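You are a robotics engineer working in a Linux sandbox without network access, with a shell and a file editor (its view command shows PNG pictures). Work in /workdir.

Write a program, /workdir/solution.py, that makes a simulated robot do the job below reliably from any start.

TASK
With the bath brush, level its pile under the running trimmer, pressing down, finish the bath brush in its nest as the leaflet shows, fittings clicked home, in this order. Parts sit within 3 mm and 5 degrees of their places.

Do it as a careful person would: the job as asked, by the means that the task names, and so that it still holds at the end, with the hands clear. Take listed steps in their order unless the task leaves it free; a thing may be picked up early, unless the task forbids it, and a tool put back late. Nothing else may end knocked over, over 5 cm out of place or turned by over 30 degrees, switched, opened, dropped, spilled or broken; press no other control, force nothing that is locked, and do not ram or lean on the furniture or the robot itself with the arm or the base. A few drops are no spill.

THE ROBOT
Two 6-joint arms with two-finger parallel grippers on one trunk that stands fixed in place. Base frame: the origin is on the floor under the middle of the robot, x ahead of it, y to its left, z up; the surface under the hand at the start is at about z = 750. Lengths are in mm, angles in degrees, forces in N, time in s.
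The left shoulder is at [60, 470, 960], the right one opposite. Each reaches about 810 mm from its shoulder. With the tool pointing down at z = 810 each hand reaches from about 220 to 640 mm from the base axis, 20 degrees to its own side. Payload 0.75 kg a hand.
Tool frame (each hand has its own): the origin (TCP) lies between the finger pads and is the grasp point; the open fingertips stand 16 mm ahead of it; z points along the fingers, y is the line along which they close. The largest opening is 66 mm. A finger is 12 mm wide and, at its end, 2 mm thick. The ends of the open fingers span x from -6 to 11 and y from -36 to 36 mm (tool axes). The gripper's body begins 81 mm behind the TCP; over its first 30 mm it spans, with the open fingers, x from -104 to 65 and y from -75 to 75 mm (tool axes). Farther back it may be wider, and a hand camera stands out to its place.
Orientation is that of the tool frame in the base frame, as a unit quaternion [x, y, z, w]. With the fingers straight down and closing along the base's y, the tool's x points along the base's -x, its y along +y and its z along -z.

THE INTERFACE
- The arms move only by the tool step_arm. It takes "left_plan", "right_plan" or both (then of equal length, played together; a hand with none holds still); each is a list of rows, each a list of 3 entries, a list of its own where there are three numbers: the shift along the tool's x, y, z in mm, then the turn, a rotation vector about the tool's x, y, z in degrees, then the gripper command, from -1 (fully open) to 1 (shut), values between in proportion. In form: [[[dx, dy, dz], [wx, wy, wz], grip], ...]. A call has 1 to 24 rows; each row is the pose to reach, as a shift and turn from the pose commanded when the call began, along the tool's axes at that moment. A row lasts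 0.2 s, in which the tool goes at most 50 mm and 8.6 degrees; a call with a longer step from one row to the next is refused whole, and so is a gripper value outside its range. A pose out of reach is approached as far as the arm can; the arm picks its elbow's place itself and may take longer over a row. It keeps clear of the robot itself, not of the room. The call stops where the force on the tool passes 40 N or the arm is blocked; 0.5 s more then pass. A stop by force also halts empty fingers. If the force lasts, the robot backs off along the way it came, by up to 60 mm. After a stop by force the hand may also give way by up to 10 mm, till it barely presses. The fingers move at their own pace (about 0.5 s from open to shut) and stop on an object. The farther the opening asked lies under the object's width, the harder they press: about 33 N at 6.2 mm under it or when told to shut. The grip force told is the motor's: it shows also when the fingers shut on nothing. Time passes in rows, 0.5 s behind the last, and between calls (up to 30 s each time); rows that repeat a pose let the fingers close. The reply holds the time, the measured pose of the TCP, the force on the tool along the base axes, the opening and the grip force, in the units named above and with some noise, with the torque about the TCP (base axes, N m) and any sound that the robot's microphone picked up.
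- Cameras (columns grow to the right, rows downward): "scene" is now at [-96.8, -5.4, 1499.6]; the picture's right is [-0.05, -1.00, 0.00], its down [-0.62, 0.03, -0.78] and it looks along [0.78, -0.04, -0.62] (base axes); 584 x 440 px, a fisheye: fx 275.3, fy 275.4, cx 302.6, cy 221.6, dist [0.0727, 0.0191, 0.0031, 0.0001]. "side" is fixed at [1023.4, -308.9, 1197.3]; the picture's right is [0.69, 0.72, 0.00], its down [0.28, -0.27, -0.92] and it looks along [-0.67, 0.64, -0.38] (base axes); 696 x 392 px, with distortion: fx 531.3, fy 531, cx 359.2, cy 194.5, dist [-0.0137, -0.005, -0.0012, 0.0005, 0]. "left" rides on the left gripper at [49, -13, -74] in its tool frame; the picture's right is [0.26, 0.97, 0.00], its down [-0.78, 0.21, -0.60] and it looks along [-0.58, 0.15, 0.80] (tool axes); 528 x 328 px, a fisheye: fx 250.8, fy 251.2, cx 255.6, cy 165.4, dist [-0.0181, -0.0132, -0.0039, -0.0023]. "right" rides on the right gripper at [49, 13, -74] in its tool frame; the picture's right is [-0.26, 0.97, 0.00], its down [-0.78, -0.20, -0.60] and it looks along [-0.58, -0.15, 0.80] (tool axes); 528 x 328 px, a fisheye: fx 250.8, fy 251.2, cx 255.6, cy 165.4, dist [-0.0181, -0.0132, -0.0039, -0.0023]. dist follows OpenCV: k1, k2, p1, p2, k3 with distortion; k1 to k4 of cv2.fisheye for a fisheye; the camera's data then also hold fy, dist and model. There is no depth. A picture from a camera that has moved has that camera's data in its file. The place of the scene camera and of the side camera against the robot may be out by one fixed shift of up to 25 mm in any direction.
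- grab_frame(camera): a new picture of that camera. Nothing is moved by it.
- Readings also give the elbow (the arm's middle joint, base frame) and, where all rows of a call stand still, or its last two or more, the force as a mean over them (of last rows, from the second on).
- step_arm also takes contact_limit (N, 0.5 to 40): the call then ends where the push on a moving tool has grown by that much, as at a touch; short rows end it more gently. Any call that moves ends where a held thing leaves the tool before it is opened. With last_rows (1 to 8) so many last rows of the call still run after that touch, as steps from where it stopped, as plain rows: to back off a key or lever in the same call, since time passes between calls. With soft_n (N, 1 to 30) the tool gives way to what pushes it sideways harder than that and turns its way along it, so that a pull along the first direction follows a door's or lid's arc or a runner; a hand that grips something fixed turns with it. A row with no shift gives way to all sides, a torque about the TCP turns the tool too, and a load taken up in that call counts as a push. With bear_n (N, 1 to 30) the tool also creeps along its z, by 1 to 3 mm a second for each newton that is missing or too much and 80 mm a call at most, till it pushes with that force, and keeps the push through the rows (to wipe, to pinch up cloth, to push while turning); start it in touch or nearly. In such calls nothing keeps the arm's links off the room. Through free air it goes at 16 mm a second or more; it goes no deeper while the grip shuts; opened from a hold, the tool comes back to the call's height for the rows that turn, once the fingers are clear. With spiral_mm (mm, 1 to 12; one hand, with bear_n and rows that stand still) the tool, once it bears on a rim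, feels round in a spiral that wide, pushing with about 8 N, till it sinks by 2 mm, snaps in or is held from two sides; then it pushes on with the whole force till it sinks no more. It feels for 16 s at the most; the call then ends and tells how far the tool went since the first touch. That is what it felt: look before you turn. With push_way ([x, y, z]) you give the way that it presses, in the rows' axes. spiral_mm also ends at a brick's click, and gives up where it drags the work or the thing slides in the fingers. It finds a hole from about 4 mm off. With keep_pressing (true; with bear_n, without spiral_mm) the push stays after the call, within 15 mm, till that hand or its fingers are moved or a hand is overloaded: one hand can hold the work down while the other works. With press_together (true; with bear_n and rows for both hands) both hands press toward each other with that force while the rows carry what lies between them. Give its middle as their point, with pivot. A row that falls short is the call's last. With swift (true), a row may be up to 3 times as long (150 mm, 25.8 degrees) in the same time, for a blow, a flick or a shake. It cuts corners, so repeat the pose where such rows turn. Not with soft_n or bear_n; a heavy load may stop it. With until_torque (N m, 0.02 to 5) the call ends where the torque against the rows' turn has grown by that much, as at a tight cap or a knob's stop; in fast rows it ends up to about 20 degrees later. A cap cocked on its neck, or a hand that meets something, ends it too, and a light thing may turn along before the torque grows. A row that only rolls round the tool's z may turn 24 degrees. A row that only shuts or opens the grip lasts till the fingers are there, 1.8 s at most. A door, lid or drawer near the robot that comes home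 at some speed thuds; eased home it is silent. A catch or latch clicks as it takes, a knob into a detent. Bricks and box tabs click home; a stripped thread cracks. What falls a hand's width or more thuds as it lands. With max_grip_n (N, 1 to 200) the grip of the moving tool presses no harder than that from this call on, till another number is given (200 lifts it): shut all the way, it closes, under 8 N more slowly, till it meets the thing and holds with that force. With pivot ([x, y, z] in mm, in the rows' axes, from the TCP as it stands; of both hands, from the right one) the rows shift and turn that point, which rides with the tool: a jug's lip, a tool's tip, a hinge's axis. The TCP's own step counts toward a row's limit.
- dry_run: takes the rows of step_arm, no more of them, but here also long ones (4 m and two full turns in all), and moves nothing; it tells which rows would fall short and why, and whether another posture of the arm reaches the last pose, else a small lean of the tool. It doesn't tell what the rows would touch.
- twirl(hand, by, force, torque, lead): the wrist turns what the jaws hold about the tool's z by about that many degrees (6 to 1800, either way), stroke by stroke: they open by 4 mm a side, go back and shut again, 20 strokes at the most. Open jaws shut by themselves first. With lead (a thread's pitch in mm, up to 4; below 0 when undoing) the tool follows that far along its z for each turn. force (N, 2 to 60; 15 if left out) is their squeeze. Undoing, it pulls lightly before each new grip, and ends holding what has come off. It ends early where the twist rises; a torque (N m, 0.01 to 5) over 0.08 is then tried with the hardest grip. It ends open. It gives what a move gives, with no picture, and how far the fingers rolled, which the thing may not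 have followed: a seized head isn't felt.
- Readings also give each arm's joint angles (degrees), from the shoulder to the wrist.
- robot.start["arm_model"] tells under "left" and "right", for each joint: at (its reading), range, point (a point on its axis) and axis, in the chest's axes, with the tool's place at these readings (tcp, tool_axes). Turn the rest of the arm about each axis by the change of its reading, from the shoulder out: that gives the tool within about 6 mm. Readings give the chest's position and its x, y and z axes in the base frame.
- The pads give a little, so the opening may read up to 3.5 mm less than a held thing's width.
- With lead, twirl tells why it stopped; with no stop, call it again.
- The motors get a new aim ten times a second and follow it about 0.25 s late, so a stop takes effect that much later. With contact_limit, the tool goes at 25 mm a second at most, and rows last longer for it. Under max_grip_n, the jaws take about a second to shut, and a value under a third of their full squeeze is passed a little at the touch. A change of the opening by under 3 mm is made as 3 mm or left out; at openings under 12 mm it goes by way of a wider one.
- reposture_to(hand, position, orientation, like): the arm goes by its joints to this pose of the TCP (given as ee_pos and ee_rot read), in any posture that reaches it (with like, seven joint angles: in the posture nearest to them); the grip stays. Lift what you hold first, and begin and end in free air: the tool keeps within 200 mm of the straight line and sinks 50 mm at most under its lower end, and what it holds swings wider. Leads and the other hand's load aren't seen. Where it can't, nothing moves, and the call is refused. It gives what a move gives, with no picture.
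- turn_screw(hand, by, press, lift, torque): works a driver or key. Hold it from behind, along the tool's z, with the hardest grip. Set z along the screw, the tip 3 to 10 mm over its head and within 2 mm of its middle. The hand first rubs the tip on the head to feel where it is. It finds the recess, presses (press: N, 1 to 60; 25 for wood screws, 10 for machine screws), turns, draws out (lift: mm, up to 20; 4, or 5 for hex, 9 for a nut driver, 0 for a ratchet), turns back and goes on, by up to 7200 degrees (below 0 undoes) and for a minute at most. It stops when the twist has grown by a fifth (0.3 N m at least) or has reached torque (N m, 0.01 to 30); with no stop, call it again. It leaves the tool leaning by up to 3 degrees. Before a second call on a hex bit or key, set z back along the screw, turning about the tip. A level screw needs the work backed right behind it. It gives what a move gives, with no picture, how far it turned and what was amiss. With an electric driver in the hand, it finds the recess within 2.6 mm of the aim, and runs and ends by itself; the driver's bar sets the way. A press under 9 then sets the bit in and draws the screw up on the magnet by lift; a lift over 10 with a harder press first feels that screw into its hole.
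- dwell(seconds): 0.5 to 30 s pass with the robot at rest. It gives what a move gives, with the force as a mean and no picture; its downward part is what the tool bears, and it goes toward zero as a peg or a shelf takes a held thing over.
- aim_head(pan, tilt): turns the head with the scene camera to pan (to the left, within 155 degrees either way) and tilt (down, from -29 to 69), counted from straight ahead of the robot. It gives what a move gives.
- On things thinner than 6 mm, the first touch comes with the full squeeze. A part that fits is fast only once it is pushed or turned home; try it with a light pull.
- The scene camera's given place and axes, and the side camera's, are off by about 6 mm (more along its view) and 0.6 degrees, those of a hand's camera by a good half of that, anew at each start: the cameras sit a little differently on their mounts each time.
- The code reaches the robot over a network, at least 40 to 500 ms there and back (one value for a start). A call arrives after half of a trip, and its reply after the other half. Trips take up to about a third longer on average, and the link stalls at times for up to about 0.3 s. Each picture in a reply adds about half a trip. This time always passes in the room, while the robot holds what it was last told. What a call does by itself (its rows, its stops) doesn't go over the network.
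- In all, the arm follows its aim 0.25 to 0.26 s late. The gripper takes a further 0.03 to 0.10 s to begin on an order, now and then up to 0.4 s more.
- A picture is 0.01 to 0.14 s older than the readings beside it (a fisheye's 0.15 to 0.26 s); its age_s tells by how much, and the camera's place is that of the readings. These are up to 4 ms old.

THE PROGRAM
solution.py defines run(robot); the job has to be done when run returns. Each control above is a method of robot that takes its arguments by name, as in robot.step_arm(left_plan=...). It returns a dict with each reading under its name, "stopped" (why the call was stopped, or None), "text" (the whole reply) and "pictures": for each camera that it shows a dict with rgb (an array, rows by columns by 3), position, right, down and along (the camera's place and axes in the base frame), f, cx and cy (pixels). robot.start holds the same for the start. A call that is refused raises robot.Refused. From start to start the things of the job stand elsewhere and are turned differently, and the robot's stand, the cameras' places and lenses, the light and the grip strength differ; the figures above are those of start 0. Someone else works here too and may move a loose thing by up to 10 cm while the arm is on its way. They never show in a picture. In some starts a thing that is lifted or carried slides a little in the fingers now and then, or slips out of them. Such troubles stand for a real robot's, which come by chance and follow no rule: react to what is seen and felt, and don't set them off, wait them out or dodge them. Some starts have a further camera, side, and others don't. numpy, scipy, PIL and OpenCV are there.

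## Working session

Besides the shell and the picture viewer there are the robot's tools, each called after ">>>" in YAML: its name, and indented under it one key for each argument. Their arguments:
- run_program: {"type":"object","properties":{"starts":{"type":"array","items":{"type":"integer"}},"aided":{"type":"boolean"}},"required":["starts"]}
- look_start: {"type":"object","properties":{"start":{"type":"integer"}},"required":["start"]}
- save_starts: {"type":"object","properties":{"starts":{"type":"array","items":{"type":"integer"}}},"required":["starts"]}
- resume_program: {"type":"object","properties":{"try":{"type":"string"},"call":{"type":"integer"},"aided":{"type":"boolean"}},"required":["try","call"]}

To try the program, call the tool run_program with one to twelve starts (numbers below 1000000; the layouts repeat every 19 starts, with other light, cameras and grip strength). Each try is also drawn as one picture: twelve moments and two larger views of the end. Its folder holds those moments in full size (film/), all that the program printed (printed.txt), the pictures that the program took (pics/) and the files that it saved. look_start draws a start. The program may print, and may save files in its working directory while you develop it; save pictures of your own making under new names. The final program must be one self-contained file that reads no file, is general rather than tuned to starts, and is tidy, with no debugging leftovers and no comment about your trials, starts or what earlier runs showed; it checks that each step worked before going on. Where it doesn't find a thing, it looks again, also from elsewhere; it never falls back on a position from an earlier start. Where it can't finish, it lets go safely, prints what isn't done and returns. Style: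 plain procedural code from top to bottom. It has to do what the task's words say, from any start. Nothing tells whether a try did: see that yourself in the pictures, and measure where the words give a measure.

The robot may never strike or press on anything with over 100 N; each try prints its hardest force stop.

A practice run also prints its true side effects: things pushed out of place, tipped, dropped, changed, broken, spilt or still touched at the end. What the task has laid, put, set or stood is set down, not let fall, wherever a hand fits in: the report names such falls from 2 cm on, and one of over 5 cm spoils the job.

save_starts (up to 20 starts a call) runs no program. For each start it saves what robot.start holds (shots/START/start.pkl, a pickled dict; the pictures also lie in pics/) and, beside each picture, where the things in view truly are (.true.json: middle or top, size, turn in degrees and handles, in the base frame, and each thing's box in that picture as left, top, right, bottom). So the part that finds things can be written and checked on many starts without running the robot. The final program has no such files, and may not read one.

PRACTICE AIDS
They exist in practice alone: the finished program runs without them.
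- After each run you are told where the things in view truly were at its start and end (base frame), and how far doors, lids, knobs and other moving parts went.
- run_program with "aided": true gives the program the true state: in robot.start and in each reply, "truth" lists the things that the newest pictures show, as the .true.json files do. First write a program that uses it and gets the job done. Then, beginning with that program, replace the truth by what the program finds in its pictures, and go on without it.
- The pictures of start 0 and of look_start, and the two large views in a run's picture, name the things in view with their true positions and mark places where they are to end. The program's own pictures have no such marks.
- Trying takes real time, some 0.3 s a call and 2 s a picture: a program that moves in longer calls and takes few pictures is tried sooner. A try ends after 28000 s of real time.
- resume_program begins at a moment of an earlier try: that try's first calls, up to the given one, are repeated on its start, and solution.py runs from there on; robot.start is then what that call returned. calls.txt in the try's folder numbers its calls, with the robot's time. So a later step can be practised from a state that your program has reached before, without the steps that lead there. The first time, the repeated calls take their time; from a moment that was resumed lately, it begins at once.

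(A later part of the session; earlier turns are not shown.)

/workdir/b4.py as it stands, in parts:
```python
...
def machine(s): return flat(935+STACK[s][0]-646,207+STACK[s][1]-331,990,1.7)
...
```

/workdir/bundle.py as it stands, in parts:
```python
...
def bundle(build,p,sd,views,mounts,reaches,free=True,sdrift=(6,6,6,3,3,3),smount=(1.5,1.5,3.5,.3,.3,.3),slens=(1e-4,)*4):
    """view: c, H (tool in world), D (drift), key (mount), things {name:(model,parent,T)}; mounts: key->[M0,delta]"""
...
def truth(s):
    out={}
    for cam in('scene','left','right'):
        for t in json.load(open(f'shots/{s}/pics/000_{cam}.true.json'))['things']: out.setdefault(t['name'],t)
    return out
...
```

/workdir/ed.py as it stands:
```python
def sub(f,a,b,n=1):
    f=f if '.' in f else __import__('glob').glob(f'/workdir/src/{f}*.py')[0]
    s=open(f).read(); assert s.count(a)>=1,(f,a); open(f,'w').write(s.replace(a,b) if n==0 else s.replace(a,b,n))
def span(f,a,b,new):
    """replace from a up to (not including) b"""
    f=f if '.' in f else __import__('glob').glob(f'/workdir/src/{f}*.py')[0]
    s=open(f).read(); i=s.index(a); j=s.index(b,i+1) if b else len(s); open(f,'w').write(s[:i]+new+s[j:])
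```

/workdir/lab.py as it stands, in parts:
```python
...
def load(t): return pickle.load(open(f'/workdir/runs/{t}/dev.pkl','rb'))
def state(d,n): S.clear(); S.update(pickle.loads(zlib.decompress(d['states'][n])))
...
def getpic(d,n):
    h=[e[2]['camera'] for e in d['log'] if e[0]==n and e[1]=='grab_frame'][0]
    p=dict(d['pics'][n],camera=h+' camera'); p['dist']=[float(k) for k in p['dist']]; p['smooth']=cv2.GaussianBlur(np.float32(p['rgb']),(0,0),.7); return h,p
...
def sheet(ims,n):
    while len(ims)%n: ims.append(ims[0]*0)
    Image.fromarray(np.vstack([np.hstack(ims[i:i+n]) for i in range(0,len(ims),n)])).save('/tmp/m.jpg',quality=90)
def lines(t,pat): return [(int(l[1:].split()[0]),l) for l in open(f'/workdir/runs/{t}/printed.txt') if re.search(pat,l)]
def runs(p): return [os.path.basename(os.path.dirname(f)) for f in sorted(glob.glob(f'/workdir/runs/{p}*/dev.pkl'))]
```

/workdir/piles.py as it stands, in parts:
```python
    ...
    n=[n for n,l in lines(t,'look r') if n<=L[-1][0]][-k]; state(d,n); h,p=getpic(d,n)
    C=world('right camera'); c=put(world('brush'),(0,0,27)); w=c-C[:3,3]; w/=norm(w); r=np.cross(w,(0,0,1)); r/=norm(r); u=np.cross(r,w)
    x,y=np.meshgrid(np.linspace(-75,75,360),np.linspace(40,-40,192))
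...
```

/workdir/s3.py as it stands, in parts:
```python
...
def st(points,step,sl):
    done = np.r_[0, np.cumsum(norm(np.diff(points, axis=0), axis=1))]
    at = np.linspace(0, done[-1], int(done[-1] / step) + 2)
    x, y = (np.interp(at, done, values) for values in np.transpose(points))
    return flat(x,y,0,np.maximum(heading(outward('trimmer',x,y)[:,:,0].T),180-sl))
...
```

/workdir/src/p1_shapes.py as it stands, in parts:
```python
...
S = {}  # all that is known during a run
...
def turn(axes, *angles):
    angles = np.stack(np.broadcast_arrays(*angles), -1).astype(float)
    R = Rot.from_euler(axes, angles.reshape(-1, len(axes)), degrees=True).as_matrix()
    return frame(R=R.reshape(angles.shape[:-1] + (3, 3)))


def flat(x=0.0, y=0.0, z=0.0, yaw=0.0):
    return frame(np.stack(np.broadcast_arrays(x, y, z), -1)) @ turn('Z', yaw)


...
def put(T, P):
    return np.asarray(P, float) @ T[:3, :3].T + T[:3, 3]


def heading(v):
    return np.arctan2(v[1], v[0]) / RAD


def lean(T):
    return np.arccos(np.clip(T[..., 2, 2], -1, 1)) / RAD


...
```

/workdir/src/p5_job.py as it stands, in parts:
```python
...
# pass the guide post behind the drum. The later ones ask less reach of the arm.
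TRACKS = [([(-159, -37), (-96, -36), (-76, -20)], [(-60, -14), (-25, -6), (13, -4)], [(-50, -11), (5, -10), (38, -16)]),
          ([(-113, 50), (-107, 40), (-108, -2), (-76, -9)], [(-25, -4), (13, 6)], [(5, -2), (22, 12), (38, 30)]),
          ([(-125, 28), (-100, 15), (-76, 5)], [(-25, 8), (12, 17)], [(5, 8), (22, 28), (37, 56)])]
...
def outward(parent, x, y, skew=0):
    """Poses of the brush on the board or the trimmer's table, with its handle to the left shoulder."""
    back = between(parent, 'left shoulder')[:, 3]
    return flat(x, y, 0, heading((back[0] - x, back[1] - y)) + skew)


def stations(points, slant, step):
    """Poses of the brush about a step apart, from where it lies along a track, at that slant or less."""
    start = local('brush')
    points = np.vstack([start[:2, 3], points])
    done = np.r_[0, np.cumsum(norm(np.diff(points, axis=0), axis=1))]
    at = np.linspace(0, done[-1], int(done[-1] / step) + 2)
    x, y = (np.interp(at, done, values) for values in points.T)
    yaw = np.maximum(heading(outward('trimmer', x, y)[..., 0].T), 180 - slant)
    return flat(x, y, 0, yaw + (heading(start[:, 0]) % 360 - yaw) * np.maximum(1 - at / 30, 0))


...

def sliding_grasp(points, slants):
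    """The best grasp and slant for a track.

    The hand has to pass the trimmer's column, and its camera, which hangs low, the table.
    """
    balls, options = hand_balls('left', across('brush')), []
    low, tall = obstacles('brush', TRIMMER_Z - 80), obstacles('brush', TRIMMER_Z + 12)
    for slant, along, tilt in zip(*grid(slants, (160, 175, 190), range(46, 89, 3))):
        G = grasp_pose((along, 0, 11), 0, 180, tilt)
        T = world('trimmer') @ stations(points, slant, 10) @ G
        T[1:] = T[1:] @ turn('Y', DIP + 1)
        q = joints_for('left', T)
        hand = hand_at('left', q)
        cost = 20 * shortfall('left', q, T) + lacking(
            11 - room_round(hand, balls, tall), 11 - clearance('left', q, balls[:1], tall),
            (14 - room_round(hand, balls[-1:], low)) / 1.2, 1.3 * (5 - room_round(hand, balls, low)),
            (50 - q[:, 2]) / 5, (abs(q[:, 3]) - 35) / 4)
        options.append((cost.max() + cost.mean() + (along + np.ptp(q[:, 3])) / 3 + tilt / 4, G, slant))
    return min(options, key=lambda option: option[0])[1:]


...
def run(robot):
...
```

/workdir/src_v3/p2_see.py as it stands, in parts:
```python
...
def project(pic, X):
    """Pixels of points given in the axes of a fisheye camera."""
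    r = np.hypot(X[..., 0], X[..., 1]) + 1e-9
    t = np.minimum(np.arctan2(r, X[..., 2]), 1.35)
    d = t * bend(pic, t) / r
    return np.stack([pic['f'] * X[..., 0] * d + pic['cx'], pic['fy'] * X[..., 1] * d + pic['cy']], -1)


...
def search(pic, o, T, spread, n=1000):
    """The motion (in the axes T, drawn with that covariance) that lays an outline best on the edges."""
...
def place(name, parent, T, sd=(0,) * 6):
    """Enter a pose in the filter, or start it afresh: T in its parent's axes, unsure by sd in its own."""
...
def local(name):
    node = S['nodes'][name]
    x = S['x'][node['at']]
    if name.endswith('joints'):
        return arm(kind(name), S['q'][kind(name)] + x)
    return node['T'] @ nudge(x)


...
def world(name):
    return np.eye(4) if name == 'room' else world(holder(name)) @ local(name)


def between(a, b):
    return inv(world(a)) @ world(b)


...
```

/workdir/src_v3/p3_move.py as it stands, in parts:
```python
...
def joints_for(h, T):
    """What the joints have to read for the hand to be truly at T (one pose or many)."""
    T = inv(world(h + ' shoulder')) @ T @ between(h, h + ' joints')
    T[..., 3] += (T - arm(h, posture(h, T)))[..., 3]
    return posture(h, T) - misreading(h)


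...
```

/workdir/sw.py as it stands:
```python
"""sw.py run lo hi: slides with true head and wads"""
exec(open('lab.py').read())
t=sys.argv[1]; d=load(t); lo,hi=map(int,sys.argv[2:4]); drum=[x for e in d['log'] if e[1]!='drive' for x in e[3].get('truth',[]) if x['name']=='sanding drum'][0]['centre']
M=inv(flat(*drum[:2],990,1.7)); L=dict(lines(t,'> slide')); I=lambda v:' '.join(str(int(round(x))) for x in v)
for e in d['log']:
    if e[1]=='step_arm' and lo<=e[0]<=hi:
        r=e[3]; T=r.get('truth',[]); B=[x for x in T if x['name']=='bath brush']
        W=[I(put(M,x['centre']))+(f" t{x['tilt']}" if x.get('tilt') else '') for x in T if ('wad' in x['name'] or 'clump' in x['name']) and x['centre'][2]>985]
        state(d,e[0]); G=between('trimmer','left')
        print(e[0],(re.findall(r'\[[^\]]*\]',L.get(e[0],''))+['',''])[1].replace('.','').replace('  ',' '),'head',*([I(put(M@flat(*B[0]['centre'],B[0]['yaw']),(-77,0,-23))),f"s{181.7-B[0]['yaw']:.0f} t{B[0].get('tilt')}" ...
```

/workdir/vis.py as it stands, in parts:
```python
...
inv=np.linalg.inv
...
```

```bash
cd /workdir; python - <<'E'
import pickle,numpy as np
out=pickle.load(open('/tmp/kk.pkl','rb'))
print('first-touch passes with slant<24')
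for o in out:
    p=o['prev']
    if o['far']<-30 and p['head'][0]<-38 and o['head'][0]>-66 and o['s']<24 and o['head'][0]>p['head'][0]-12 and (o['head'][0]>-56 or o['slip']>4):
        print(o['t'][:3]+'_'+o['t'][9:],o['n'],p['head'][:2].round().astype(int),o['head'][:2].round().astype(int),'s%.0f>%.0f'%(p['s'],o['s']),'al%.0f'%np.linalg.norm((p['head']-p['tip'])[:2]),'ti%.0f'%p['tilt'],'wad%.0f'%p['wad'],'KICK'*int(o['slip']>4.5 or o['stop']))
E
```

```text
first-touch passes with slant<24
043_228 81 [-62 -10] [-31 -20] s20>21 al187 ti74 wad71 
045_247 97 [-60 -18] [-54 -19] s22>22 al192 ti74 wad77 
045_247 98 [-54 -19] [-48 -17] s22>21 al192 ti73 wad74 
045_247 99 [-48 -17] [-42 -18] s21>21 al192 ti72 wad69 
045_247 100 [-42 -18] [-35 -18] s21>21 al192 ti72 wad67 
053_253 103 [-57 -29] [-54 -17] s15>14 al192 ti69 wad122 KICK
053_253 104 [-54 -17] [-46 -16] s14>13 al181 ti68 wad110 
053_253 105 [-46 -16] [-42 -15] s13>13 al180 ti68 wad107 
053_253 106 [-42 -15] [-39 -16] s13>13 al180 ti68 wad106 
053_253 107 [-39 -16] [-34 -13] s13>12 al180 ti67 wad105 
058_253 112 [-60 -35] [-51 -32] s27>24 al191 ti69 wad100 
058_253 113 [-51 -32] [-39 -29] s24>23 al191 ti68 wad109 
058_253 114 [-39 -29] [-32 -25] s23>22 al191 ti69 wad119 
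060_266 97 [-57 -14] [-51 -13] s21>21 al179 ti59 wad71 
060_266 98 [-51 -13] [-43 -13] s21>21 al178 ti59 wad67 
060_266 99 [-43 -13] [-36 -11] s21>20 al179 ti59 wad66 
060_267 99 [-61 -20] [-51 -15] s20>15 al164 ti52 wad65 
060_267 100 [-51 -15] [-40  -4] s15>15 al165 ti52 wad61 
060_267 101 [-40  -4] [-33  -2] s15>15 al164 ti52 wad61 
060_268 100 [-57 -17] [-49 -16] s24>22 al188 ti59 wad92 
060_268 101 [-49 -16] [-40  -8] s22>21 al187 ti59 wad89 
060_268 102 [-40  -8] [-33  -7] s21>22 al187 ti58 wad80 
060_269 95 [-63 -19] [-55 -19] s25>23 al196 ti55 wad61 
060_269 96 [-55 -19] [-49 -16] s23>21 al196 ti54 wad61 
060_269 97 [-49 -16] [-39  -8] s21>21 al195 ti54 wad95 
060_269 98 [-39  -8] [-31  -6] s21>21 al195 ti54 wad98 
060_271 100 [-53  -8] [-45  -3] s25>22 al198 ti73 wad64 
060_271 101 [-45  -3] [-34   4] s22>22 al198 ti75 wad65 
060_272 94 [-60 -10] [-51 -11] s24>23 al191 ti63 wad92 
060_272 95 [-51 -11] [-44 -10] s23>22 al192 ti63 wad99 
060_272 96 [-44 -10] [-35  -7] s22>22 al191 ti62 wad102 
060_273 99 [-64 -17] [-54 -13] s27>24 al198 ti68 wad66 
060_273 100 [-54 -13] [-44  -9] s24>21 al199 ti68 wad65 
060_273 101 [-44  -9] [-35  -3] s21>21 al201 ti68 wad66 
060_275 96 [-61 -18] [-65 -25] s18>18 al164 ti47 wad70 KICK
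060_275 97 [-65 -25] [-52 -12] s18>17 al158 ti47 wad83 
060_275 98 [-52 -12] [-44  -7] s17>16 al158 ti47 wad69 
060_275 99 [-44  -7] [-36  -7] s16>16 al158 ti47 wad67 
060_276 96 [-59  -4] [-52  -1] s27>24 al195 ti68 wad64 
060_276 97 [-52  -1] [-43   2] s24>22 al194 ti68 wad65 
060_276 98 [-43   2] [-31  10] s22>22 al196 ti68 wad64 
060_277 100 [-57 -10] [-51 -10] s21>21 al197 ti61 wad70 
060_277 101 [-51 -10] [-43  -9] s21>21 al196 ti60 wad70 
060_277 102 [-43  -9] [-36  -8] s21>21 al196 ti60 wad70 
060_281 97 [-58 -15] [-61 -19] s18>18 al165 ti49 wad61 KICK
060_281 118 [-58 -15] [-51 -13] s18>15 al165 ti49 wad65 
060_281 119 [-51 -13] [-42  -6] s15>15 al165 ti49 wad61 
060_281 120 [-42  -6] [-52  -4] s15>16 al165 ti49 wad61 KICK
060_281 142 [-66  -8] [-56   0] s15>15 al149 ti50 wad92 
060_281 143 [-56   0] [-49   3] s15>14 al148 ti49 wad90 
060_281 144 [-49   3] [-41   3] s14>15 al148 ti49 wad92 
060_281 145 [-41   3] [-35   1] s15>15 al148 ti49 wad97 
060_283 103 [-56 -25] [-49 -21] s26>23 al196 ti65 wad61 
060_283 104 [-49 -21] [-35  -8] s23>22 al194 ti64 wad62 
```

```bash
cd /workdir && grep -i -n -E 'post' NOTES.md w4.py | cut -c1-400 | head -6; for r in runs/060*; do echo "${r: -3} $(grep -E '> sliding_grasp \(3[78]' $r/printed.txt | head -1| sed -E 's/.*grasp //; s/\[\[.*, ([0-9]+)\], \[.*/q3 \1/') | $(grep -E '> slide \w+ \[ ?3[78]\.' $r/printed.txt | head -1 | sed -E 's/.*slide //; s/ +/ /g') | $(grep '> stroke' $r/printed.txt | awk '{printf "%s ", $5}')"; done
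```

```text
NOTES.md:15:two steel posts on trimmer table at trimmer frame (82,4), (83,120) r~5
266 (38, -16) 190.0 70 20 q3 44 | True [ 38. -16.] 19 [ 38.6 -16.4 -0.8] 20 [-15 4 3] 33.5 TRUE [ 35. -17. 0.] s19 t0 | 13.4 39.0 
267 (38, -16) 190.0 52 17 q3 45 | True [ 38. -16.] 17 [ 36.2 -18.6 -1. ] 18 [-13 8 1] 33.6 TRUE [ 35. -16. 0.] s17 t0 | 13.3 37.0 
268 (38, -16) 190.0 70 20 q3 21 | True [ 38. -16.] 20 [ 33.7 -18.3 -0.1] 21 [-10 5 5] 33.8 TRUE [ 29. -19. 0.] s21 t0 | 14.5 33.5 
269 (38, -16) 190.0 64 20 q3 43 | True [ 38. -16.] 20 [ 30.6 -30.2 -1.7] 22 [-14 3 3] 33.7 TRUE [ 28. -32. 0.] s22 t0 | 10.1 30.3 
271 (37, 56) 190.0 85 40 q3 31 | True [37. 56.] 26 [36.5 54.3 -1.6] 26 [ 7 -6 8] 33.4 TRUE [34. 48. 0.] s27 t0 | 9.2 35.3 
272 (38, 30) 190.0 85 40 q3 49 | True [38. 30.] 22 [34.1 22.4 -1.5] 22 [-32 17 7] 33.4 TRUE [31. 21. 0.] s23 t0 | 12.9 33.2 
273 (38, 30) 190.0 88 40 q3 45 | False [38. 30.] 25 [34. 24.5 -2.8] 25 [-27 11 -1] 33.4 TRUE [32. 26. 0.] s25 t0 | 13.8 33.8 
275 (38, -16) 190.0 52 17 q3 57 | True [ 38. -16.] 17 [ 37.7 -15.6 -1.4] 17 [-12 4 2] 33.6 TRUE [ 33. -18. 0.] s17 t0 | 8.2 37.4 
276 (37, 56) 190.0 85 40 q3 47 | True [37. 56.] 23 [37.3 54.3 -0.9] 23 [-11 6 5] 33.7 TRUE [36. 51. 0.] s24 t0 | 13.3 36.4 
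277 (38, -16) 190.0 67 20 q3 34 | True [ 38. -16.] 20 [ 37.2 -16.3 -0.1] 20 [-14 7 4] 33.7 TRUE [ 31. -18. 0.] s21 t0 | 11.7 37.6 
281 (38, -16) 190.0 52 17 q3 59 | True [ 38. -16.] 17 [ 40.3 -17.2 0.1] 17 [-11 4 3] 33.6 TRUE [ 22. -13. 0.] s17 t0 | -55.2 -34.8 10.3 39.0 
283 (38, -16) 190.0 88 40 q3 41 | True [ 38. -16.] 30 [ 38.7 -15.9 3.5] 30 [-20 4 11] 33.6 TRUE [ 36. -18. 3.] s31 t2 | 16.4 38.7 
```

```bash
cd /workdir && cat > pc.py <<'E'
exec(open('lab.py').read())
ims=[]; keep=[]
def side_view(pic):
    eye=between('trimmer','right camera')[:3,3]; x,y=local('brush')[:2,3]
    u,z=np.meshgrid(np.arange(-55,56.),np.arange(54,14,-1.))
    T=between('right camera','trimmer')@flat(x,y,0,heading(eye-(x,y,0)))
    return cv2.remap(pic['smooth'],np.float32(project(pic,put(T,np.dstack([0*u,u,z])))),None,cv2.INTER_LINEAR)
for t in runs(sys.argv[1]):
    d=load(t); L=lines(t,'> stroke'); R=[n for n,l in lines(t,'look r')]
    for n,l in (L[0],L[-1]):
        a,b=[r for r in R if r<n][-2:]; state(d,n)
        A,B=side_view(getpic(d,a)[1]),side_view(getpic(d,b)[1])
        D=np.clip(norm(A-B,axis=2)*4,0,255)[...,None].repeat(3,2); keep.append((t,n,A,B))
        im=cv2.resize(np.uint8(np.hstack([255*(A/255)**.7,255*(B/255)**.7,D])),None,fx=2,fy=2,interpolation=cv2.INTER_CUBIC)
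        im[2*(54-38),::6]=(255,0,0); cv2.putText(im,t[-3:],(3,12),0,.4,(255,255,0),1); ims.append(im)
sheet(ims,2); pickle.dump(keep,open('/tmp/pc.pkl','wb'))
E
python pc.py 060
```

```text
(no output)
```

View /tmp/m.jpg

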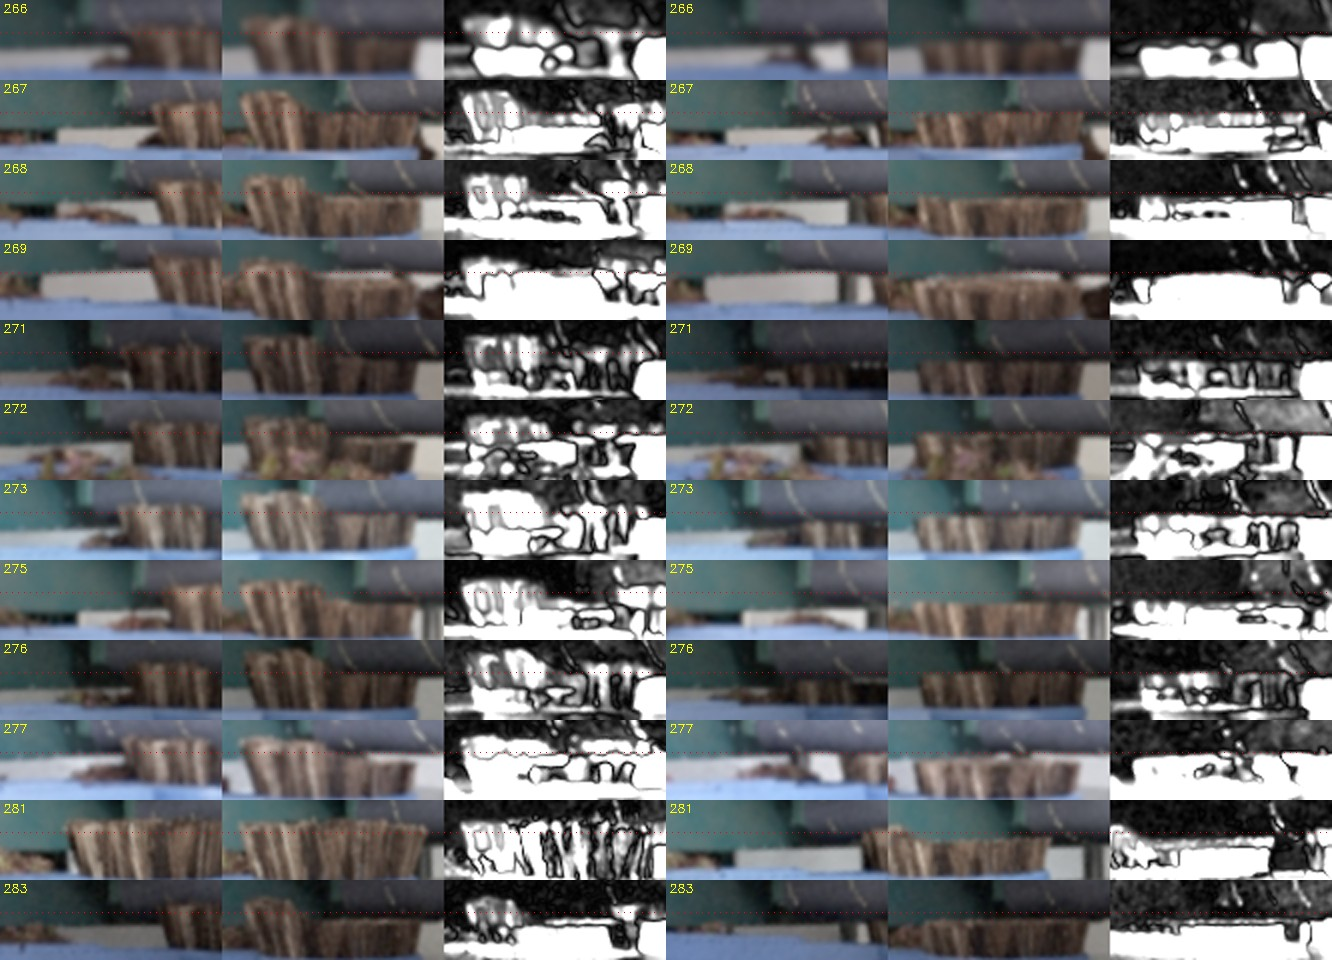

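```bash
cd /workdir && cat > /tmp/pc2.py <<'E'
import pickle,numpy as np,cv2
np.set_printoptions(linewidth=220)
for t,n,A,B in pickle.load(open('/tmp/pc.pkl','rb')):
    r,g,b=cv2.blur(B,(5,1)).transpose(2,0,1)
    brown=(r-g)/(r+g+30)
    rise=brown[4:]-brown[:-4]; rise=rise[:25]
    top=52-rise.argmax(0); st=rise.max(0)
    ok=st>0.6*np.median(st[25:55])
    tt=top[:85][ok[:85]]
    print(t[-3:],' '.join(str(x) if o else '--' for x,o in list(zip(top,ok))[2:100:4]),'|',round(float(np.median(st[25:55])),2),np.percentile(tt,95)-np.percentile(tt,30))
E
python /tmp/pc2.py
```

```text
266 32 32 -- 47 47 47 47 48 48 47 46 45 -- -- -- -- -- -- -- -- -- -- -- -- -- | 0.14 3.0
266 32 32 32 33 34 34 35 35 35 36 36 36 35 -- -- -- -- -- -- -- -- -- -- -- -- | 0.13 2.0
267 29 29 48 48 49 49 49 49 47 44 42 38 38 38 38 39 -- -- -- -- -- -- -- -- -- | 0.17 11.0
267 30 28 28 38 37 37 37 38 38 38 38 38 38 39 39 39 -- -- -- -- -- -- -- -- -- | 0.19 2.0
268 34 30 46 47 48 47 47 46 47 46 -- 38 37 37 37 37 -- -- -- -- -- -- -- -- -- | 0.17 11.0
268 33 31 29 37 36 36 36 35 35 35 35 36 36 36 37 37 36 -- -- -- -- -- -- -- -- | 0.2 2.0
269 37 37 45 45 46 46 45 44 44 43 41 39 39 39 -- -- -- -- -- -- -- -- -- -- -- | 0.16 7.0
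269 36 35 35 36 36 37 37 37 37 37 37 38 38 38 -- -- -- -- -- -- -- -- -- -- -- | 0.17 2.0
271 30 30 30 47 47 47 47 48 48 48 47 46 43 41 -- -- -- 37 -- -- -- -- -- -- -- | 0.14 6.0
271 30 30 30 31 34 34 34 34 35 35 35 34 34 -- -- -- -- -- -- -- -- -- -- -- -- | 0.14 1.7000000000000028
272 33 33 46 47 47 47 47 46 46 47 46 44 44 -- -- -- -- -- -- -- -- -- -- -- -- | 0.16 3.0
272 33 33 33 37 38 38 38 38 38 38 39 40 39 -- -- -- -- -- -- -- -- -- -- -- -- | 0.14 2.0
273 30 30 48 48 48 49 50 50 50 49 48 46 -- -- -- -- -- -- -- -- -- -- -- -- -- | 0.17 2.200000000000003
273 30 30 30 35 36 37 37 37 37 38 39 38 -- -- -- -- -- -- -- -- -- -- -- -- -- | 0.15 3.5
275 31 30 43 45 45 45 45 45 45 45 43 42 -- 36 36 35 34 33 33 -- -- -- -- -- -- | 0.17 10.0
275 -- -- -- 34 34 34 33 33 33 33 33 33 33 33 33 33 34 34 -- -- -- -- -- -- -- | 0.2 1.0
276 31 31 31 49 49 49 50 51 51 51 49 46 45 -- -- -- -- -- 39 -- -- -- -- -- -- | 0.16 7.0
276 31 31 31 31 37 38 38 38 38 39 40 41 39 -- -- -- 39 39 39 -- -- -- -- -- -- | 0.16 2.9499999999999957
277 35 35 46 46 47 47 46 45 45 46 46 -- -- -- -- -- -- -- -- -- -- -- -- -- -- | 0.17 2.0
277 35 36 36 36 36 36 36 37 37 37 37 37 37 -- -- -- -- -- -- -- -- -- -- -- -- | 0.14 1.0
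281 30 29 44 44 44 44 44 44 44 44 45 45 44 45 46 45 45 -- -- -- -- -- -- -- -- | 0.19 2.0
281 42 42 40 37 35 34 34 34 34 35 35 35 35 35 36 36 37 -- -- -- -- -- -- -- -- | 0.22 7.0
283 32 32 43 45 46 46 45 45 45 39 38 34 35 36 36 35 35 -- -- -- -- -- -- 35 -- | 0.15 11.0
283 30 32 32 32 34 35 35 35 35 35 35 36 36 -- -- -- -- -- -- -- -- -- -- -- -- | 0.18 3.1000000000000014
```

```bash
cd /workdir && grep -E '> (press|push_home|let_go pad|sink pad)' runs/060_start276/printed.txt | awk '/sink pad/{p=1} /eyelet/{p=0} p' | sed -E 's/ +/ /g; s/\[ /[/g; s/ \]/]/g' | cut -c1-130; echo; grep -h -E '> (press|push_home)' runs/060_start267/printed.txt runs/060_start273/printed.txt | grep -B2 -A4 False | sed -E 's/ +/ /g; s/\[ /[/g; s/ \]/]/g' | cut -c1-100
```

```text
[343 560s] > sink pad in by 11.7 [0.2 0.8 0. 0.1 -0.1 -0.2] [5 8 4] TRUE [336 113 783] yaw -60.0 tilt 1 est-true [-0.7 -1.3 -0.8]
[347 564s] > let_go pad [-0.1 0.8 0.1 -0.7 -0.2 -0.1] TRUE [338 113 783] yaw -57.0 tilt 0 est-true [-2.4 -0.8 -0.7]
[351 571s] > press 12 [62. -2.6 27.4] [-1 0 15] 
[352 572s] > press 20 [62.6 -2.8 27.3] [0 5 22] 
[353 573s] > press 27 [63.4 -3.6 27.1] [5 13 28] 
[354 575s] > press 33 [63.9 -3.9 27.] [1 9 31] 
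[357 578s] > push_home pad False [0. 0.5 -0.5 -0.3 -0.3 -0.1] TRUE [337 111 783] yaw -50.0 tilt 0 est-true [-1.4 1. -1.3]
[361 584s] > press 12 [62.6 -0.6 27.7] [-2 -2 15] 
[362 586s] > press 20 [62.9 -1. 27.6] [1 5 21] 
[363 587s] > press 27 [63.4 -1.5 27.4] [0 7 25] 
[364 588s] > press 33 [63.5 -1.7 27.3] [6 16 30] 
[367 592s] > push_home pad False [0.2 0.2 0.1 -0.4 -0.7 -0.1] TRUE [337 111 783] yaw -48.0 tilt 0 est-true [-1.4 0.9 -0.5]
[371 598s] > press 12 [62.3 -0.7 28.3] [5 10 14] 
[372 599s] > press 20 [62.7 -1.1 28.2] [0 5 21] 
[373 600s] > press 27 [62.7 -1.3 28.] [0 7 27] 
[374 602s] > press 33 [62.8 -1.6 27.9] [2 12 31] 
[377 605s] > push_home pad False [0.3 0.1 0.1 -0.2 -1.1 -0.2] TRUE [337 111 783] yaw -43.0 tilt 0 est-true [-1.4 0.9 -0.5]
[381 612s] > press 12 [62.6 -0.4 27.5] [-3 -1 14] 
[384 615s] > push_home pad True [0.6 -0.1 -0.3 -0.1 -1.3 -0.1] TRUE [337 111 782] yaw -42.0 tilt 0 est-true [-1.5 0.5 0.1]
[408 653s] > press 12 [182. -0.7 23.8] [2 5 16] 

[297 554s] > press 27 [122.2 0.2 35.5] [0 -4 25] 
[298 555s] > press 33 [122.2 0.2 35.2] [3 5 30] 
[301 559s] > push_home rivet 2 False [1.4 -0.5 0.5 0.4 -2. -0.2] TRUE [267 107 786] yaw -75.0 tilt 5
[305 566s] > press 12 [119.3 2.3 35.7] [4 10 17] 
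[308 569s] > push_home rivet 2 True [1.2 -0.1 1.2 -0.2 -2. -0.2] TRUE [267 108 786] yaw -75.0 tilt 0
[333 614s] > press 12 [152.4 -0.6 34.4] [0 -1 13] 
[334 615s] > press 20 [152.4 -0.7 34.3] [-2 -5 20] 
[335 616s] > press 27 [152.4 -0.8 34.2] [-1 -5 26] 
[336 618s] > press 33 [152.4 -0.8 34.1] [-1 -2 31] 
[339 621s] > push_home rivet 3 False [1.3 0.1 2.2 -1.1 -4.5 -0.1] TRUE [268 81 787] yaw -75.0 tilt 0
[343 629s] > press 12 [151.8 1.5 34.6] [-1 -3 14] 
[346 632s] > push_home rivet 3 True [1.4 0.1 0.6 -0.9 -4.8 -0.1] TRUE [267 80 786] yaw -75.0 tilt 0 
[371 682s] > press 12 [64.2 -0.6 25.1] [0 -1 13] 
[374 685s] > push_home pad True [-1. -0.1 1.2 0.4 -0.1 -0.2] TRUE [266 171 782] yaw -119.0 tilt 0 es
--
[358 674s] > press 27 [63.5 -2.2 28.6] [-2 -1 26] 
[359 676s] > press 33 [63.7 -2.5 28.4] [5 13 31] 
[362 680s] > push_home pad False [0.6 -0.5 1.5 -0.3 -0.2 0.9] TRUE [346 127 783] yaw -63.0 tilt 0 es
[366 687s] > press 12 [61.6 0.7 28.8] [1 5 15] 
[367 689s] > press 20 [62.3 0.1 28.3] [6 13 21] 
[370 692s] > push_home pad True [0.8 -0.4 0.2 -0.6 -0.6 0.9] TRUE [346 127 782] yaw -60.0 tilt 0 est
[395 738s] > press 12 [180.2 0.7 23.8] [3 6 16] 
```

```bash
cd /workdir && python - <<'E'
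import glob,re,collections
C=collections.defaultdict(list)
for f in sorted(glob.glob('runs/0[456]*/printed.txt')):
    last=None
    for l in open(f):
        m=re.search(r'> press (\d+)',l)
        if m: last=m[1]
        m=re.search(r'> push_home (\w+)(?: \d)? (True|False)',l)
        if m: C[m[1]].append(last if m[2]=='True' else 'X'); last=None
        m=re.search(r'> fit_part loop clicked (\w+)',l)
        if m: C['loop held'].append(last)
for k,v in C.items(): print(k,collections.Counter(v))
E
grep -h '> fit_part' runs/060*/printed.txt | grep -v RAISED | sed -E 's/.*fit_part (\w+ ?[0-9]?) .*\] (\[[^]]*\])$/\1 \2/' | grep -E 'loop|rivet 1' | tr '\n' ';' | sed -E 's/ +/ /g'
```

```text
rivet Counter({'12': 26, '20': 7, 'X': 3})
pad Counter({'X': 8, '20': 6, '12': 3})
eyelet Counter({'12': 5, '20': 3})
loop held Counter({'20': 6, '12': 1})
rivet 1 [-0.7 -0.2 -0. ];rivet 1 [-1.6 -0.3 0.1];loop [ 3.7 0.6 -0.3];rivet 1 [-0.4 -0.4 0. ];loop [ 3.8 0.5 -0.3];rivet 1 [-0.5 -1. 0.2];loop [1.3 0.3 0.1];rivet 1 [-0.7 0.7 -0.2];loop [ 2.9 0.2 -0.2];rivet 1 [-0.2 -0.8 0. ];loop [ 2.6 0.6 -0.3];rivet 1 [-1.9 0.1 -0.2];rivet 1 [ 1.5 0.5 -0.3];loop [ 2.8 0.8 -0.1];rivet 1 [ 1.1 -0.7 0.3];
```

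```bash
cd /workdir && for s in 272 273 269 266; do n=$(grep -E '> slide \w+ \[ ?3[78]\.' runs/060_start$s/printed.txt | head -1 | sed -E 's/^\[([0-9]+).*/\1/'); echo $s; python sw.py 060_start$s $((n-3)) $n; done
```

```text
272
135 [23 13] head 22 13 0 s24 t0 | tip -151 88 9 80 F -6 2 6 w 33.2 ['-25 90 10', '-137 -61 11'] 
136 [28 19] head 27 18 0 s23 t0 | tip -147 92 9 80 F -10 6 6 w 33.2 ['-25 90 10', '-137 -61 11'] 
137 [33 24] head 30 20 0 s23 t0 | tip -144 94 9 80 F -12 6 5 w 33.2 ['-25 93 10', '-137 -61 11'] 
138 [38 30] head 31 21 0 s23 t0 | tip -143 94 8 80 F -32 17 7 w 33.4 ['-24 93 10', '-137 -61 11'] 
273
141 [28 18] head 27 19 0 s26 t0 | tip -143 101 9 83 F -14 3 5 w 33.4 ['7 80 10', '-15 -81 11'] 
142 [33 24] head 32 26 0 s25 t0 | tip -138 106 8 83 F -17 6 7 w 33.4 ['11 87 10', '-15 -81 11'] 
143  head 32 26 0 s25 t0 | tip -138 105 8 83 F -8 4 3 w 33.4 ['12 87 10', '-15 -81 11'] STOP
269
136 [ 16 -12] head 10 -21 0 s21 t0 | tip -165 49 10 60 F -13 5 3 w 33.7 ['-98 77 11', '54 16 10'] 
137 [ 23 -13] head 15 -25 0 s21 t0 | tip -160 45 10 59 F -13 4 3 w 33.7 ['-98 77 11', '54 17 10'] 
138 [ 31 -15] head 23 -28 0 s21 t0 | tip -152 43 9 59 F -14 5 3 w 33.7 ['-98 77 11', '56 17 10'] 
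139 [ 38 -16] head 28 -32 0 s22 t0 | tip -146 40 9 59 F -14 3 3 w 33.7 ['-98 77 11', '55 15 11'] 
266
135 [ 15 -12] head 12 -13 0 s20 t0 | tip -164 52 11 66 F -14 2 4 w 33.5 ['0 58 10'] 
136 [ 23 -13] head 20 -15 0 s20 t0 | tip -156 50 11 66 F -13 3 3 w 33.5 ['0 58 10'] 
137 [ 30 -15] head 26 -17 0 s20 t0 | tip -149 49 11 66 F -13 2 5 w 33.5 ['0 58 10'] 
138 [ 38 -16] head 35 -17 0 s19 t0 | tip -140 47 11 66 F -15 4 3 w 33.5 ['0 58 10', '40 -84 11'] 
```

```bash
cd /workdir && cat w4.py; cat fk.sh; sed -n 1,200p fake.py | cut -c1-220; python - <<'E'
exec(open('lab.py').read())
d=load('060_start272')
print([x for e in d['log'] if e[1]!='drive' for x in e[3].get('truth',[]) if x['name']=='sanding drum'][0])
E
```

```text
import numpy as np,sys
from numpy.linalg import norm
from b4 import machine
np.set_printoptions(precision=0,suppress=True,linewidth=200)
TABLE=np.array([[-231.8,-107],[-245.8,35.5],[-135.6,132.2],[146,133.7],[143,-83]])
E=np.roll(TABLE,-1,0)-TABLE; N=E[:,::-1]*(1,-1)/norm(E,axis=1)[:,None]
cx=lambda a: np.asarray(a,float)[...,0]+1j*np.asarray(a,float)[...,1]
back=lambda W:(((W[...,None]-cx(TABLE))*cx(N).conj()).real).min(-1)
L=np.array([(-51,-41,-15,43),(-120,58,-52,-2),(-128,42,-39,60),(-133,27,-39,-11),(-152,36,-18,53),(-117,46,-40,-25),(-165,39,-25,89),(-140,48,-17,38),(-153,37,-26,41),(-148,31,-37,31),(-120,45,-39,57),(-131,29,-22,38),(-165,24,-19,-3),(-137,42,-6,4),(-111,49,-17,78),(-100,76,-55,-38),(-150,45,-35,68),(-100,32,-5,-18),(-38,-30,-25,80)],float)
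rng=np.random.default_rng(0); M=8; K=19*M; lay=np.arange(K)//M
W0=cx(L.reshape(19,2,2))[lay]+cx(rng.normal(size=(K,2,2))*2)
sh=cx([(np.linalg.inv(machine(n))@(60,470,960,1))[:2] for n in range(19)])[lay]
err=cx(rng.normal(size=(K,2))*(2,4)); kap=rng.uniform(.15,.45,(K,1)); R=np.array([29,26.])
def sim(path):
    sl=[40]*34+[s for a,b in zip(path,path[1:]) for s in np.linspace(a[2],b[2],int(norm((b-a)[:2])/4)+2)[:-1]]+[path[-1][2]]
    path=cx(path); W=W0.copy(); u=sh-path[0]; u/=abs(u)
    P=[path[0]+u*b for b in np.arange(135,0,-4)]+[p+0*u for a,b in zip(path,path[1:]) for p in np.linspace(a,b,int(abs(b-a)/4)+2)[:-1]]+[path[-1]+0*u]; jam=np.zeros(K); low=back(W)
    for p0,p1,s in zip(P,P[1:],sl[1:]):
        p=(p1+err)[:,None]; u=np.exp(1j*np.maximum(np.angle(sh[:,None]-p),np.pi-s*np.pi/180)); v=(p1-p0)[:,None]; t=np.clip(((W-p)*u.conj()).real,0,250)
        for c,r in ((p,41),(p+t*u,np.interp(t,(175,250),(17,45))),(None,R[::-1]),(82+4j,5)):
            if c is None: c=W[:,::-1]; m=abs(W-p)>abs(c-p)
            else: m=1
            d=abs(W-c); n=(W-c)/d; pen=np.maximum(r+R-d,0)*m*(low>0)
            W=W+n*pen+1j*n*np.clip(kap*(v*(1j*n).conj()).real,-.9*pen,.9*pen)
        jam=np.maximum(jam,np.maximum(41+R-abs(W-p),(W.imag+R-135)*(W.real>-140)).max(1)); low=np.minimum(low,back(W))
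    return W,low,jam
def cost(path):
    W,low,jam=sim(path); return 100*np.clip((12-low)/20,0,1).max(1).mean()+200*np.clip((jam-2)/8,0,1).mean()+norm(np.diff(path,axis=0),axis=1).sum()/60
def show(path):
    W,low,jam=sim(path); print(np.round(path).astype(int).tolist(),round(cost(path),1),'\n drop',(low.min(1)<2).reshape(19,M).sum(1),'\n jam ',(jam>5).reshape(19,M).sum(1))
if sys.argv[1]!='o':
    for a in sys.argv[1:]: show(np.array(eval(a),float))
    if 0: print(sim(eval(a))[0][::M].round())
else:
    for a in sys.argv[2:]:
        best=np.array(eval(a),float); c=cost(best)
        for k in range(900):
            d=rng.normal(size=best.shape)*rng.choice([4,12,25])*(rng.random(len(best))<.4)[:,None]; d[-1]=0; p=best+d; p[0,1]=min(p[0,1],55); p[0,0]=-113+.53*(p[0,1]-50); p[:,1]=np.clip(p[:,1],np.where(p[:,0]>-60,-24,-50),55); p[:,0]=np.minimum(p[:,0],37)
            cc=cost(p)
            if cc<c: best,c=p,cc
        show(best)
bash fakeall.sh $1 $2 | cut -c1-260 | awk -v N=${N:-4} '/layout/{printf "\n%s: ",$3;n=0;next} /^\[/{n++; if(n<=N){$1=$2=$3=$4="";printf "%s |",$0}; next} {printf " %s",substr($0,1,W)}' W=${W:-260} | sed -E 's/ +/ /g; s/\[ /[/g; s/ \]/]/g' | head -${H:-20}
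"""kinematic stand-in: checks the program for crashes and planning failures, with no vision"""
import pickle,sys,time,json,os
import numpy as np
from b4 import machine
import bundle
src=open('solution.py').read(); os.makedirs('/tmp/fake',exist_ok=True)
LEAF=pickle.load(open('keep/leaf.pkl','rb')) if os.path.exists('keep/leaf.pkl') else {}
for n in map(int,sys.argv[2:]):
    g={}; exec(compile(src,'solution.py','exec'),g); S=g['S']; flat=g['flat']; inv=np.linalg.inv
    class R:
        Refused=RuntimeError
        def __init__(s):
            s.start=pickle.load(open(f'/workdir/shots/{n}/start.pkl','rb')); s.r=dict(s.start,text='')
        def set(s,h,q,dt):
            T=S['nodes'][h+' shoulder']['T']@g['arm'](h,q)
            s.r=dict(s.r,**{h+'_ee_pos':T[:3,3],h+'_ee_rot':g['Rot'].from_matrix(T[:3,:3]).as_quat(),h+'_joint angles':np.insert(q,2,0),'clock':s.r['clock']+dt}); return s.r
        def reposture_to(s,hand,position,orientation,like): return s.set(hand,S['q'][hand],1.5)
        def step_arm(s,**kw):
            h='left' if 'left_plan' in kw else 'right'; rows=kw[h+'_plan']; P=[np.eye(4)]+[g['nudge'](np.r_[r[0],r[1]]) for r in rows]; json.dumps(kw)
            for a,b in zip(P,P[1:]):
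                d=g['gap'](np.linalg.inv(a)@b); assert np.linalg.norm(d[:3])<=50 and np.linalg.norm(d[3:])<=8.6,d
            s.r[h+'_width']=max(33*(1-rows[-1][2]),S.get('fakew',0)); s.r['text']='heard: snap' if len(rows)==3 and any(f.name=='click_home' for f in __import__('traceback').extract_stack()) else ''
            return s.set(h,S['q'][h],.2*len(rows)+.8+6*('bear_n' in kw))
        def dwell(s,**k): return s.r
        def aim_head(s,**k): return s.r
    b=bundle.truth(n)['work board']
    def survey():
        g['place']('board','room',flat(*b['centre'][:2],766,b['yaw'])); g['place']('trimmer','room',machine(n)); g['place']('leaflet','room',LEAF.get(n,flat(b['centre'][0]-90,b['centre'][1]+485,750,2)))
        for k,v in g['LAID_OUT'].items(): g['place'](k,'board',flat(*v))
    g['survey']=survey; g['look']=lambda h,*a,**k: dict.fromkeys(S['shown'],.9); g['see_fingers']=lambda *a: True
    d0=g['follow']; worst=[]
    def dr(h,path,*a,**k):
        name=g['held'](h); P=np.atleast_2d(path)
        if 'board' in S['nodes']:
            balls=g['hand_balls'](h,g['width'](h)); balls=balls[balls[:,2]<-45]
            c=g['clearance'](h,P,balls,g['obstacles']()).min()
            if c<12:
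                F=g['obstacles'](); cs=[g['clearance'](h,P,balls,F[:,[i]]).min() for i in range(F.shape[1])]; hand=g['room_round'](g['hand_at'](h,P),balls,F).min()
                worst.append((g['D']['n'],int(c),h[0],'hand' if hand<=c+.01 else 'fore',int(np.argmin(cs)),'/'.join([f.name for f in __import__('traceback').extract_stack() if f.name not in('g','dr','drive','<module>','r
        r=d0(h,path,*a,**k); g['note'](robot.set(h,P[-1],0)); return r
    g['follow']=dr
    t0=g['take']
    def take(h,name,*a,**k): S['fakew']=g['across'](name); return t0(h,name,*a,**k)
    g['take']=take
    if os.path.exists('fake_extra.py'): exec(open('fake_extra.py').read())
    keys=sys.argv[1].split(',')
    def pr(*a,**k):
        t=' '.join(map(str,a))
        if 'Traceback' in t: L=[l.strip() for l in t.strip().split('\n') if '^' not in l and '~' not in l]; t='Trace '+' '.join(L[-3:])[-230:]
        if t.strip() and (keys==['v'] or any(x in t for x in keys+['Trace','RAISED','Not done'])): print(t)
    robot=R(); os.chdir('/tmp/fake'); t=time.time(); print('== layout',n); g['print']=pr; g['run'](robot); print('cpu',round(time.time()-t,1),'clock',round(robot.r['clock']),'room',[w for w in sorted(worst,key=lambda w:w
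{'name': 'sanding drum', 'centre': [935.0, 106.0, 1044.0], 'moves': 'turns', 'axis': [-0.03, 1.0, 0.0], 'pivot': [935.0, 106.0, 1044.0], 'now': 400848.2, 'shut_open': [0.0, 360.0]}
```

```bash
cd /workdir && python - <<'E'
import subprocess,numpy as np
from b4 import machine
T=[([(-159, -37), (-96, -36), (-76, -20)], [(-60, -14), (-25, -6), (13, -4)], [(-50, -11), (5, -10), (44, -23)]),
   ([(-113, 50), (-107, 40), (-108, -2), (-76, -9)], [(-25, -4), (13, 6)], [(5, 4), (20, 17), (31, 35), (43, 46)]),
   ([(-125, 28), (-100, 15), (-76, 5)], [(-25, 8), (12, 17)], [(5, 8), (22, 28), (32, 44), (41, 54)]),
   ([(-159, -37), (-96, -36), (-76, -20)], [(-60, -14), (-25, -6), (13, -4)],  [(-50,-11),(5, 4), (20, 17), (31, 35), (43, 46)])]
sh=np.array([(np.linalg.inv(machine(n))@(60,470,960,1))[:2] for n in range(19)])
np.set_printoptions(linewidth=200)
print('slant',np.degrees(np.arctan2(sh[:,1],-sh[:,0])).round().astype(int))
for e,h,t in T:
    p=[(*a,40) for a in e]+[(*a,21) for a in h+h[-2::-1]+e[-1:]]+[(*a,24) for a in t+t[-2::-1]+e[-1:]]+[(*a,40) for a in e[-2::-1]]
    o=subprocess.run(['python','w4.py',str(p)],capture_output=True,text=True).stdout.split('\n'); print('\n'.join(o[1:3])); print(' dist',np.linalg.norm(sh-t[-1],axis=1).round().astype(int)-900)
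E
```

```text
slant [18 27 28 25 25 30 24 27 25 24 27 21 25 24 28 24 25 31 21]
 drop [3 0 0 0 0 0 0 0 0 0 0 0 0 0 0 1 0 0 0] 
 jam  [0 0 0 1 0 0 0 0 0 0 0 0 0 0 0 0 0 0 0]
 dist [ 63   5  72  51  51 140  97 117  51 -15 117  79  51 -15  72 -15  51  96  79]
 drop [0 0 0 0 0 3 0 0 0 0 0 0 0 0 0 0 0 0 0] 
 jam  [2 1 3 0 1 0 4 1 1 4 5 1 6 0 4 8 1 0 0]
 dist [ 42 -24  41  22  22 106  69  87  22 -41  87  54  22 -41  41 -41  22  61  54]
 drop [0 0 0 0 0 0 0 1 0 0 1 0 0 0 5 5 0 0 0] 
 jam  [8 8 6 0 7 2 7 3 4 2 8 7 0 4 8 8 7 3 4]
 dist [ 38 -29  36  18  18 101  65  82  18 -46  82  50  18 -46  36 -46  18  56  50]
 drop [0 8 7 3 8 5 8 8 7 7 8 0 2 6 8 5 8 2 0] 
 jam  [2 8 8 8 8 8 8 8 8 8 8 8 8 8 8 8 8 8 0]
 dist [ 42 -24  41  22  22 106  69  87  22 -41  87  54  22 -41  41 -41  22  61  54]
```

```bash
cd /workdir && cp -r src src_v4 && cat > /tmp/e.py <<'E'
from ed import *
span('p5','TRACKS = [','DIP = 3','''TRACKS = [([(-159, -37), (-96, -36), (-76, -20)], [(-60, -14), (-25, -6), (13, -4)], [(-50, -11), (5, -10), (43, -22)]),
          ([(-113, 50), (-107, 40), (-108, -2), (-76, -9)], [(-25, -4), (13, 6)], [(5, 4), (20, 17), (31, 35), (42, 46)]),
          ([(-125, 28), (-100, 15), (-76, 5)], [(-25, 8), (12, 17)], [(5, 8), (22, 28), (40, 55)])]
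HALF_WAY, THROUGH = 5, 35  # from these x on, the middle of the pile and all of it have been under the drum
SQUARELY, ANYHOW = [21], [17, 20, 23, 26, 40]  # slants to the feed; the drum snatches at an uncut pile fed askew
''')
sub('p5','''def stations(points, slant, step):
    """Poses of the brush about a step apart, from where it lies along a track, at that slant or less."""
    start = local('brush')
''','''def stations(start, points, slant, step):
    """Poses of the brush about a step apart along a track, at that slant or less."""
''')
sub('p5','''def sliding_grasp(points, slants):
    """The best grasp and slant for a track.''','''def sliding_grasp(start, points, slants):
    """The cost of the best grasp and slant for a track, and these two.''')
sub('p5',"stations(points, slant, 10)","stations(start, points, slant, 10)")
sub('p5',"(50 - q[:, 2]) / 5, (abs","(50 - q[:, 2]) / 5, (36 - q[:, 2]) / 2, (abs")
sub('p5',"tilt / 4, G, slant))\n    return min(options, key=lambda option: option[0])[1:]","tilt / 4, G, slant))\n    return min(options, key=lambda option: option[0])")
E
PYTHONPATH=. python /tmp/e.py; cat > tc.py <<'E'
exec(open('lab.py').read())
from b4 import machine
import bundle
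d=load('060_start272'); state(d,60); S['x'][:]=0
LEAF=pickle.load(open('keep/leaf.pkl','rb'))
for n in range(19):
    b=bundle.truth(n)['work board']; place('board','room',flat(*b['centre'][:2],766,b['yaw'])); place('trimmer','room',machine(n)); place('leaflet','room',LEAF[n]); o=[]
    for e,h,t in TRACKS:
        st=outward('trimmer',*e[-1]); r=[]
        for p,sl in ((h,SQUARELY),(t,ANYHOW)):
            c,G,s=sliding_grasp(st,p,sl); q=joints_for('left',world('trimmer')@stations(st,p,s,10)[-1]@G@turn('Y',3))
            r.append(f'{c:.0f} a{G[0,3]:.0f} t{180-lean(G):.0f} s{s} q{q[2]:.0f}')
        o.append(', '.join(r))
    print(n,' | '.join(o))
E
python tc.py
```

```text
0 78 a175 t67 s21 q45, 178 a190 t70 s20 q37 | 75 a160 t73 s21 q46, 103 a190 t82 s20 q61 | 77 a175 t67 s21 q50, 102 a190 t82 s20 q63
1 82 a190 t52 s21 q58, 91 a190 t58 s17 q48 | 90 a190 t58 s21 q68, 123 a190 t88 s40 q87 | 97 a190 t82 s21 q89, 121 a190 t88 s40 q89
2 96 a190 t64 s21 q41, 286 a190 t82 s23 q42 | 93 a190 t64 s21 q45, 129 a190 t88 s40 q65 | 96 a190 t64 s21 q49, 112 a190 t88 s40 q67
3 86 a190 t58 s21 q45, 148 a190 t67 s20 q38 | 87 a190 t61 s21 q53, 132 a190 t85 s40 q71 | 96 a190 t64 s21 q60, 122 a190 t88 s40 q74
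4 86 a190 t58 s21 q45, 148 a190 t67 s20 q38 | 87 a190 t61 s21 q53, 132 a190 t85 s40 q71 | 96 a190 t64 s21 q60, 122 a190 t88 s40 q74
5 688 a190 t82 s21 q19, 1437 a190 t85 s26 q19 | 590 a190 t79 s21 q19, 807 a190 t82 s40 q19 | 419 a190 t79 s21 q19, 659 a190 t82 s40 q19
6 106 a190 t70 s21 q36, 395 a190 t82 s20 q19 | 105 a190 t70 s21 q40, 131 a190 t85 s26 q49 | 96 a190 t67 s21 q38, 127 a190 t85 s26 q52
7 221 a190 t76 s21 q25, 867 a190 t82 s23 q19 | 218 a190 t73 s21 q24, 148 a190 t88 s40 q40 | 134 a190 t73 s21 q32, 125 a190 t88 s40 q43
8 86 a190 t58 s21 q45, 148 a190 t67 s20 q38 | 87 a190 t61 s21 q53, 132 a190 t85 s40 q71 | 96 a190 t64 s21 q60, 122 a190 t88 s40 q74Traceback (most recent call last):
  File "/workdir/tc.py", line 7, in <module>
    b=bundle.truth(n)['work board']; place('board','room',flat(*b['centre'][:2],766,b['yaw'])); place('trimmer','room',machine(n)); place('leaflet','room',LEAF[n]); o=[]
                                                                                                                                                           ~~~~^^^
KeyError: 9
```

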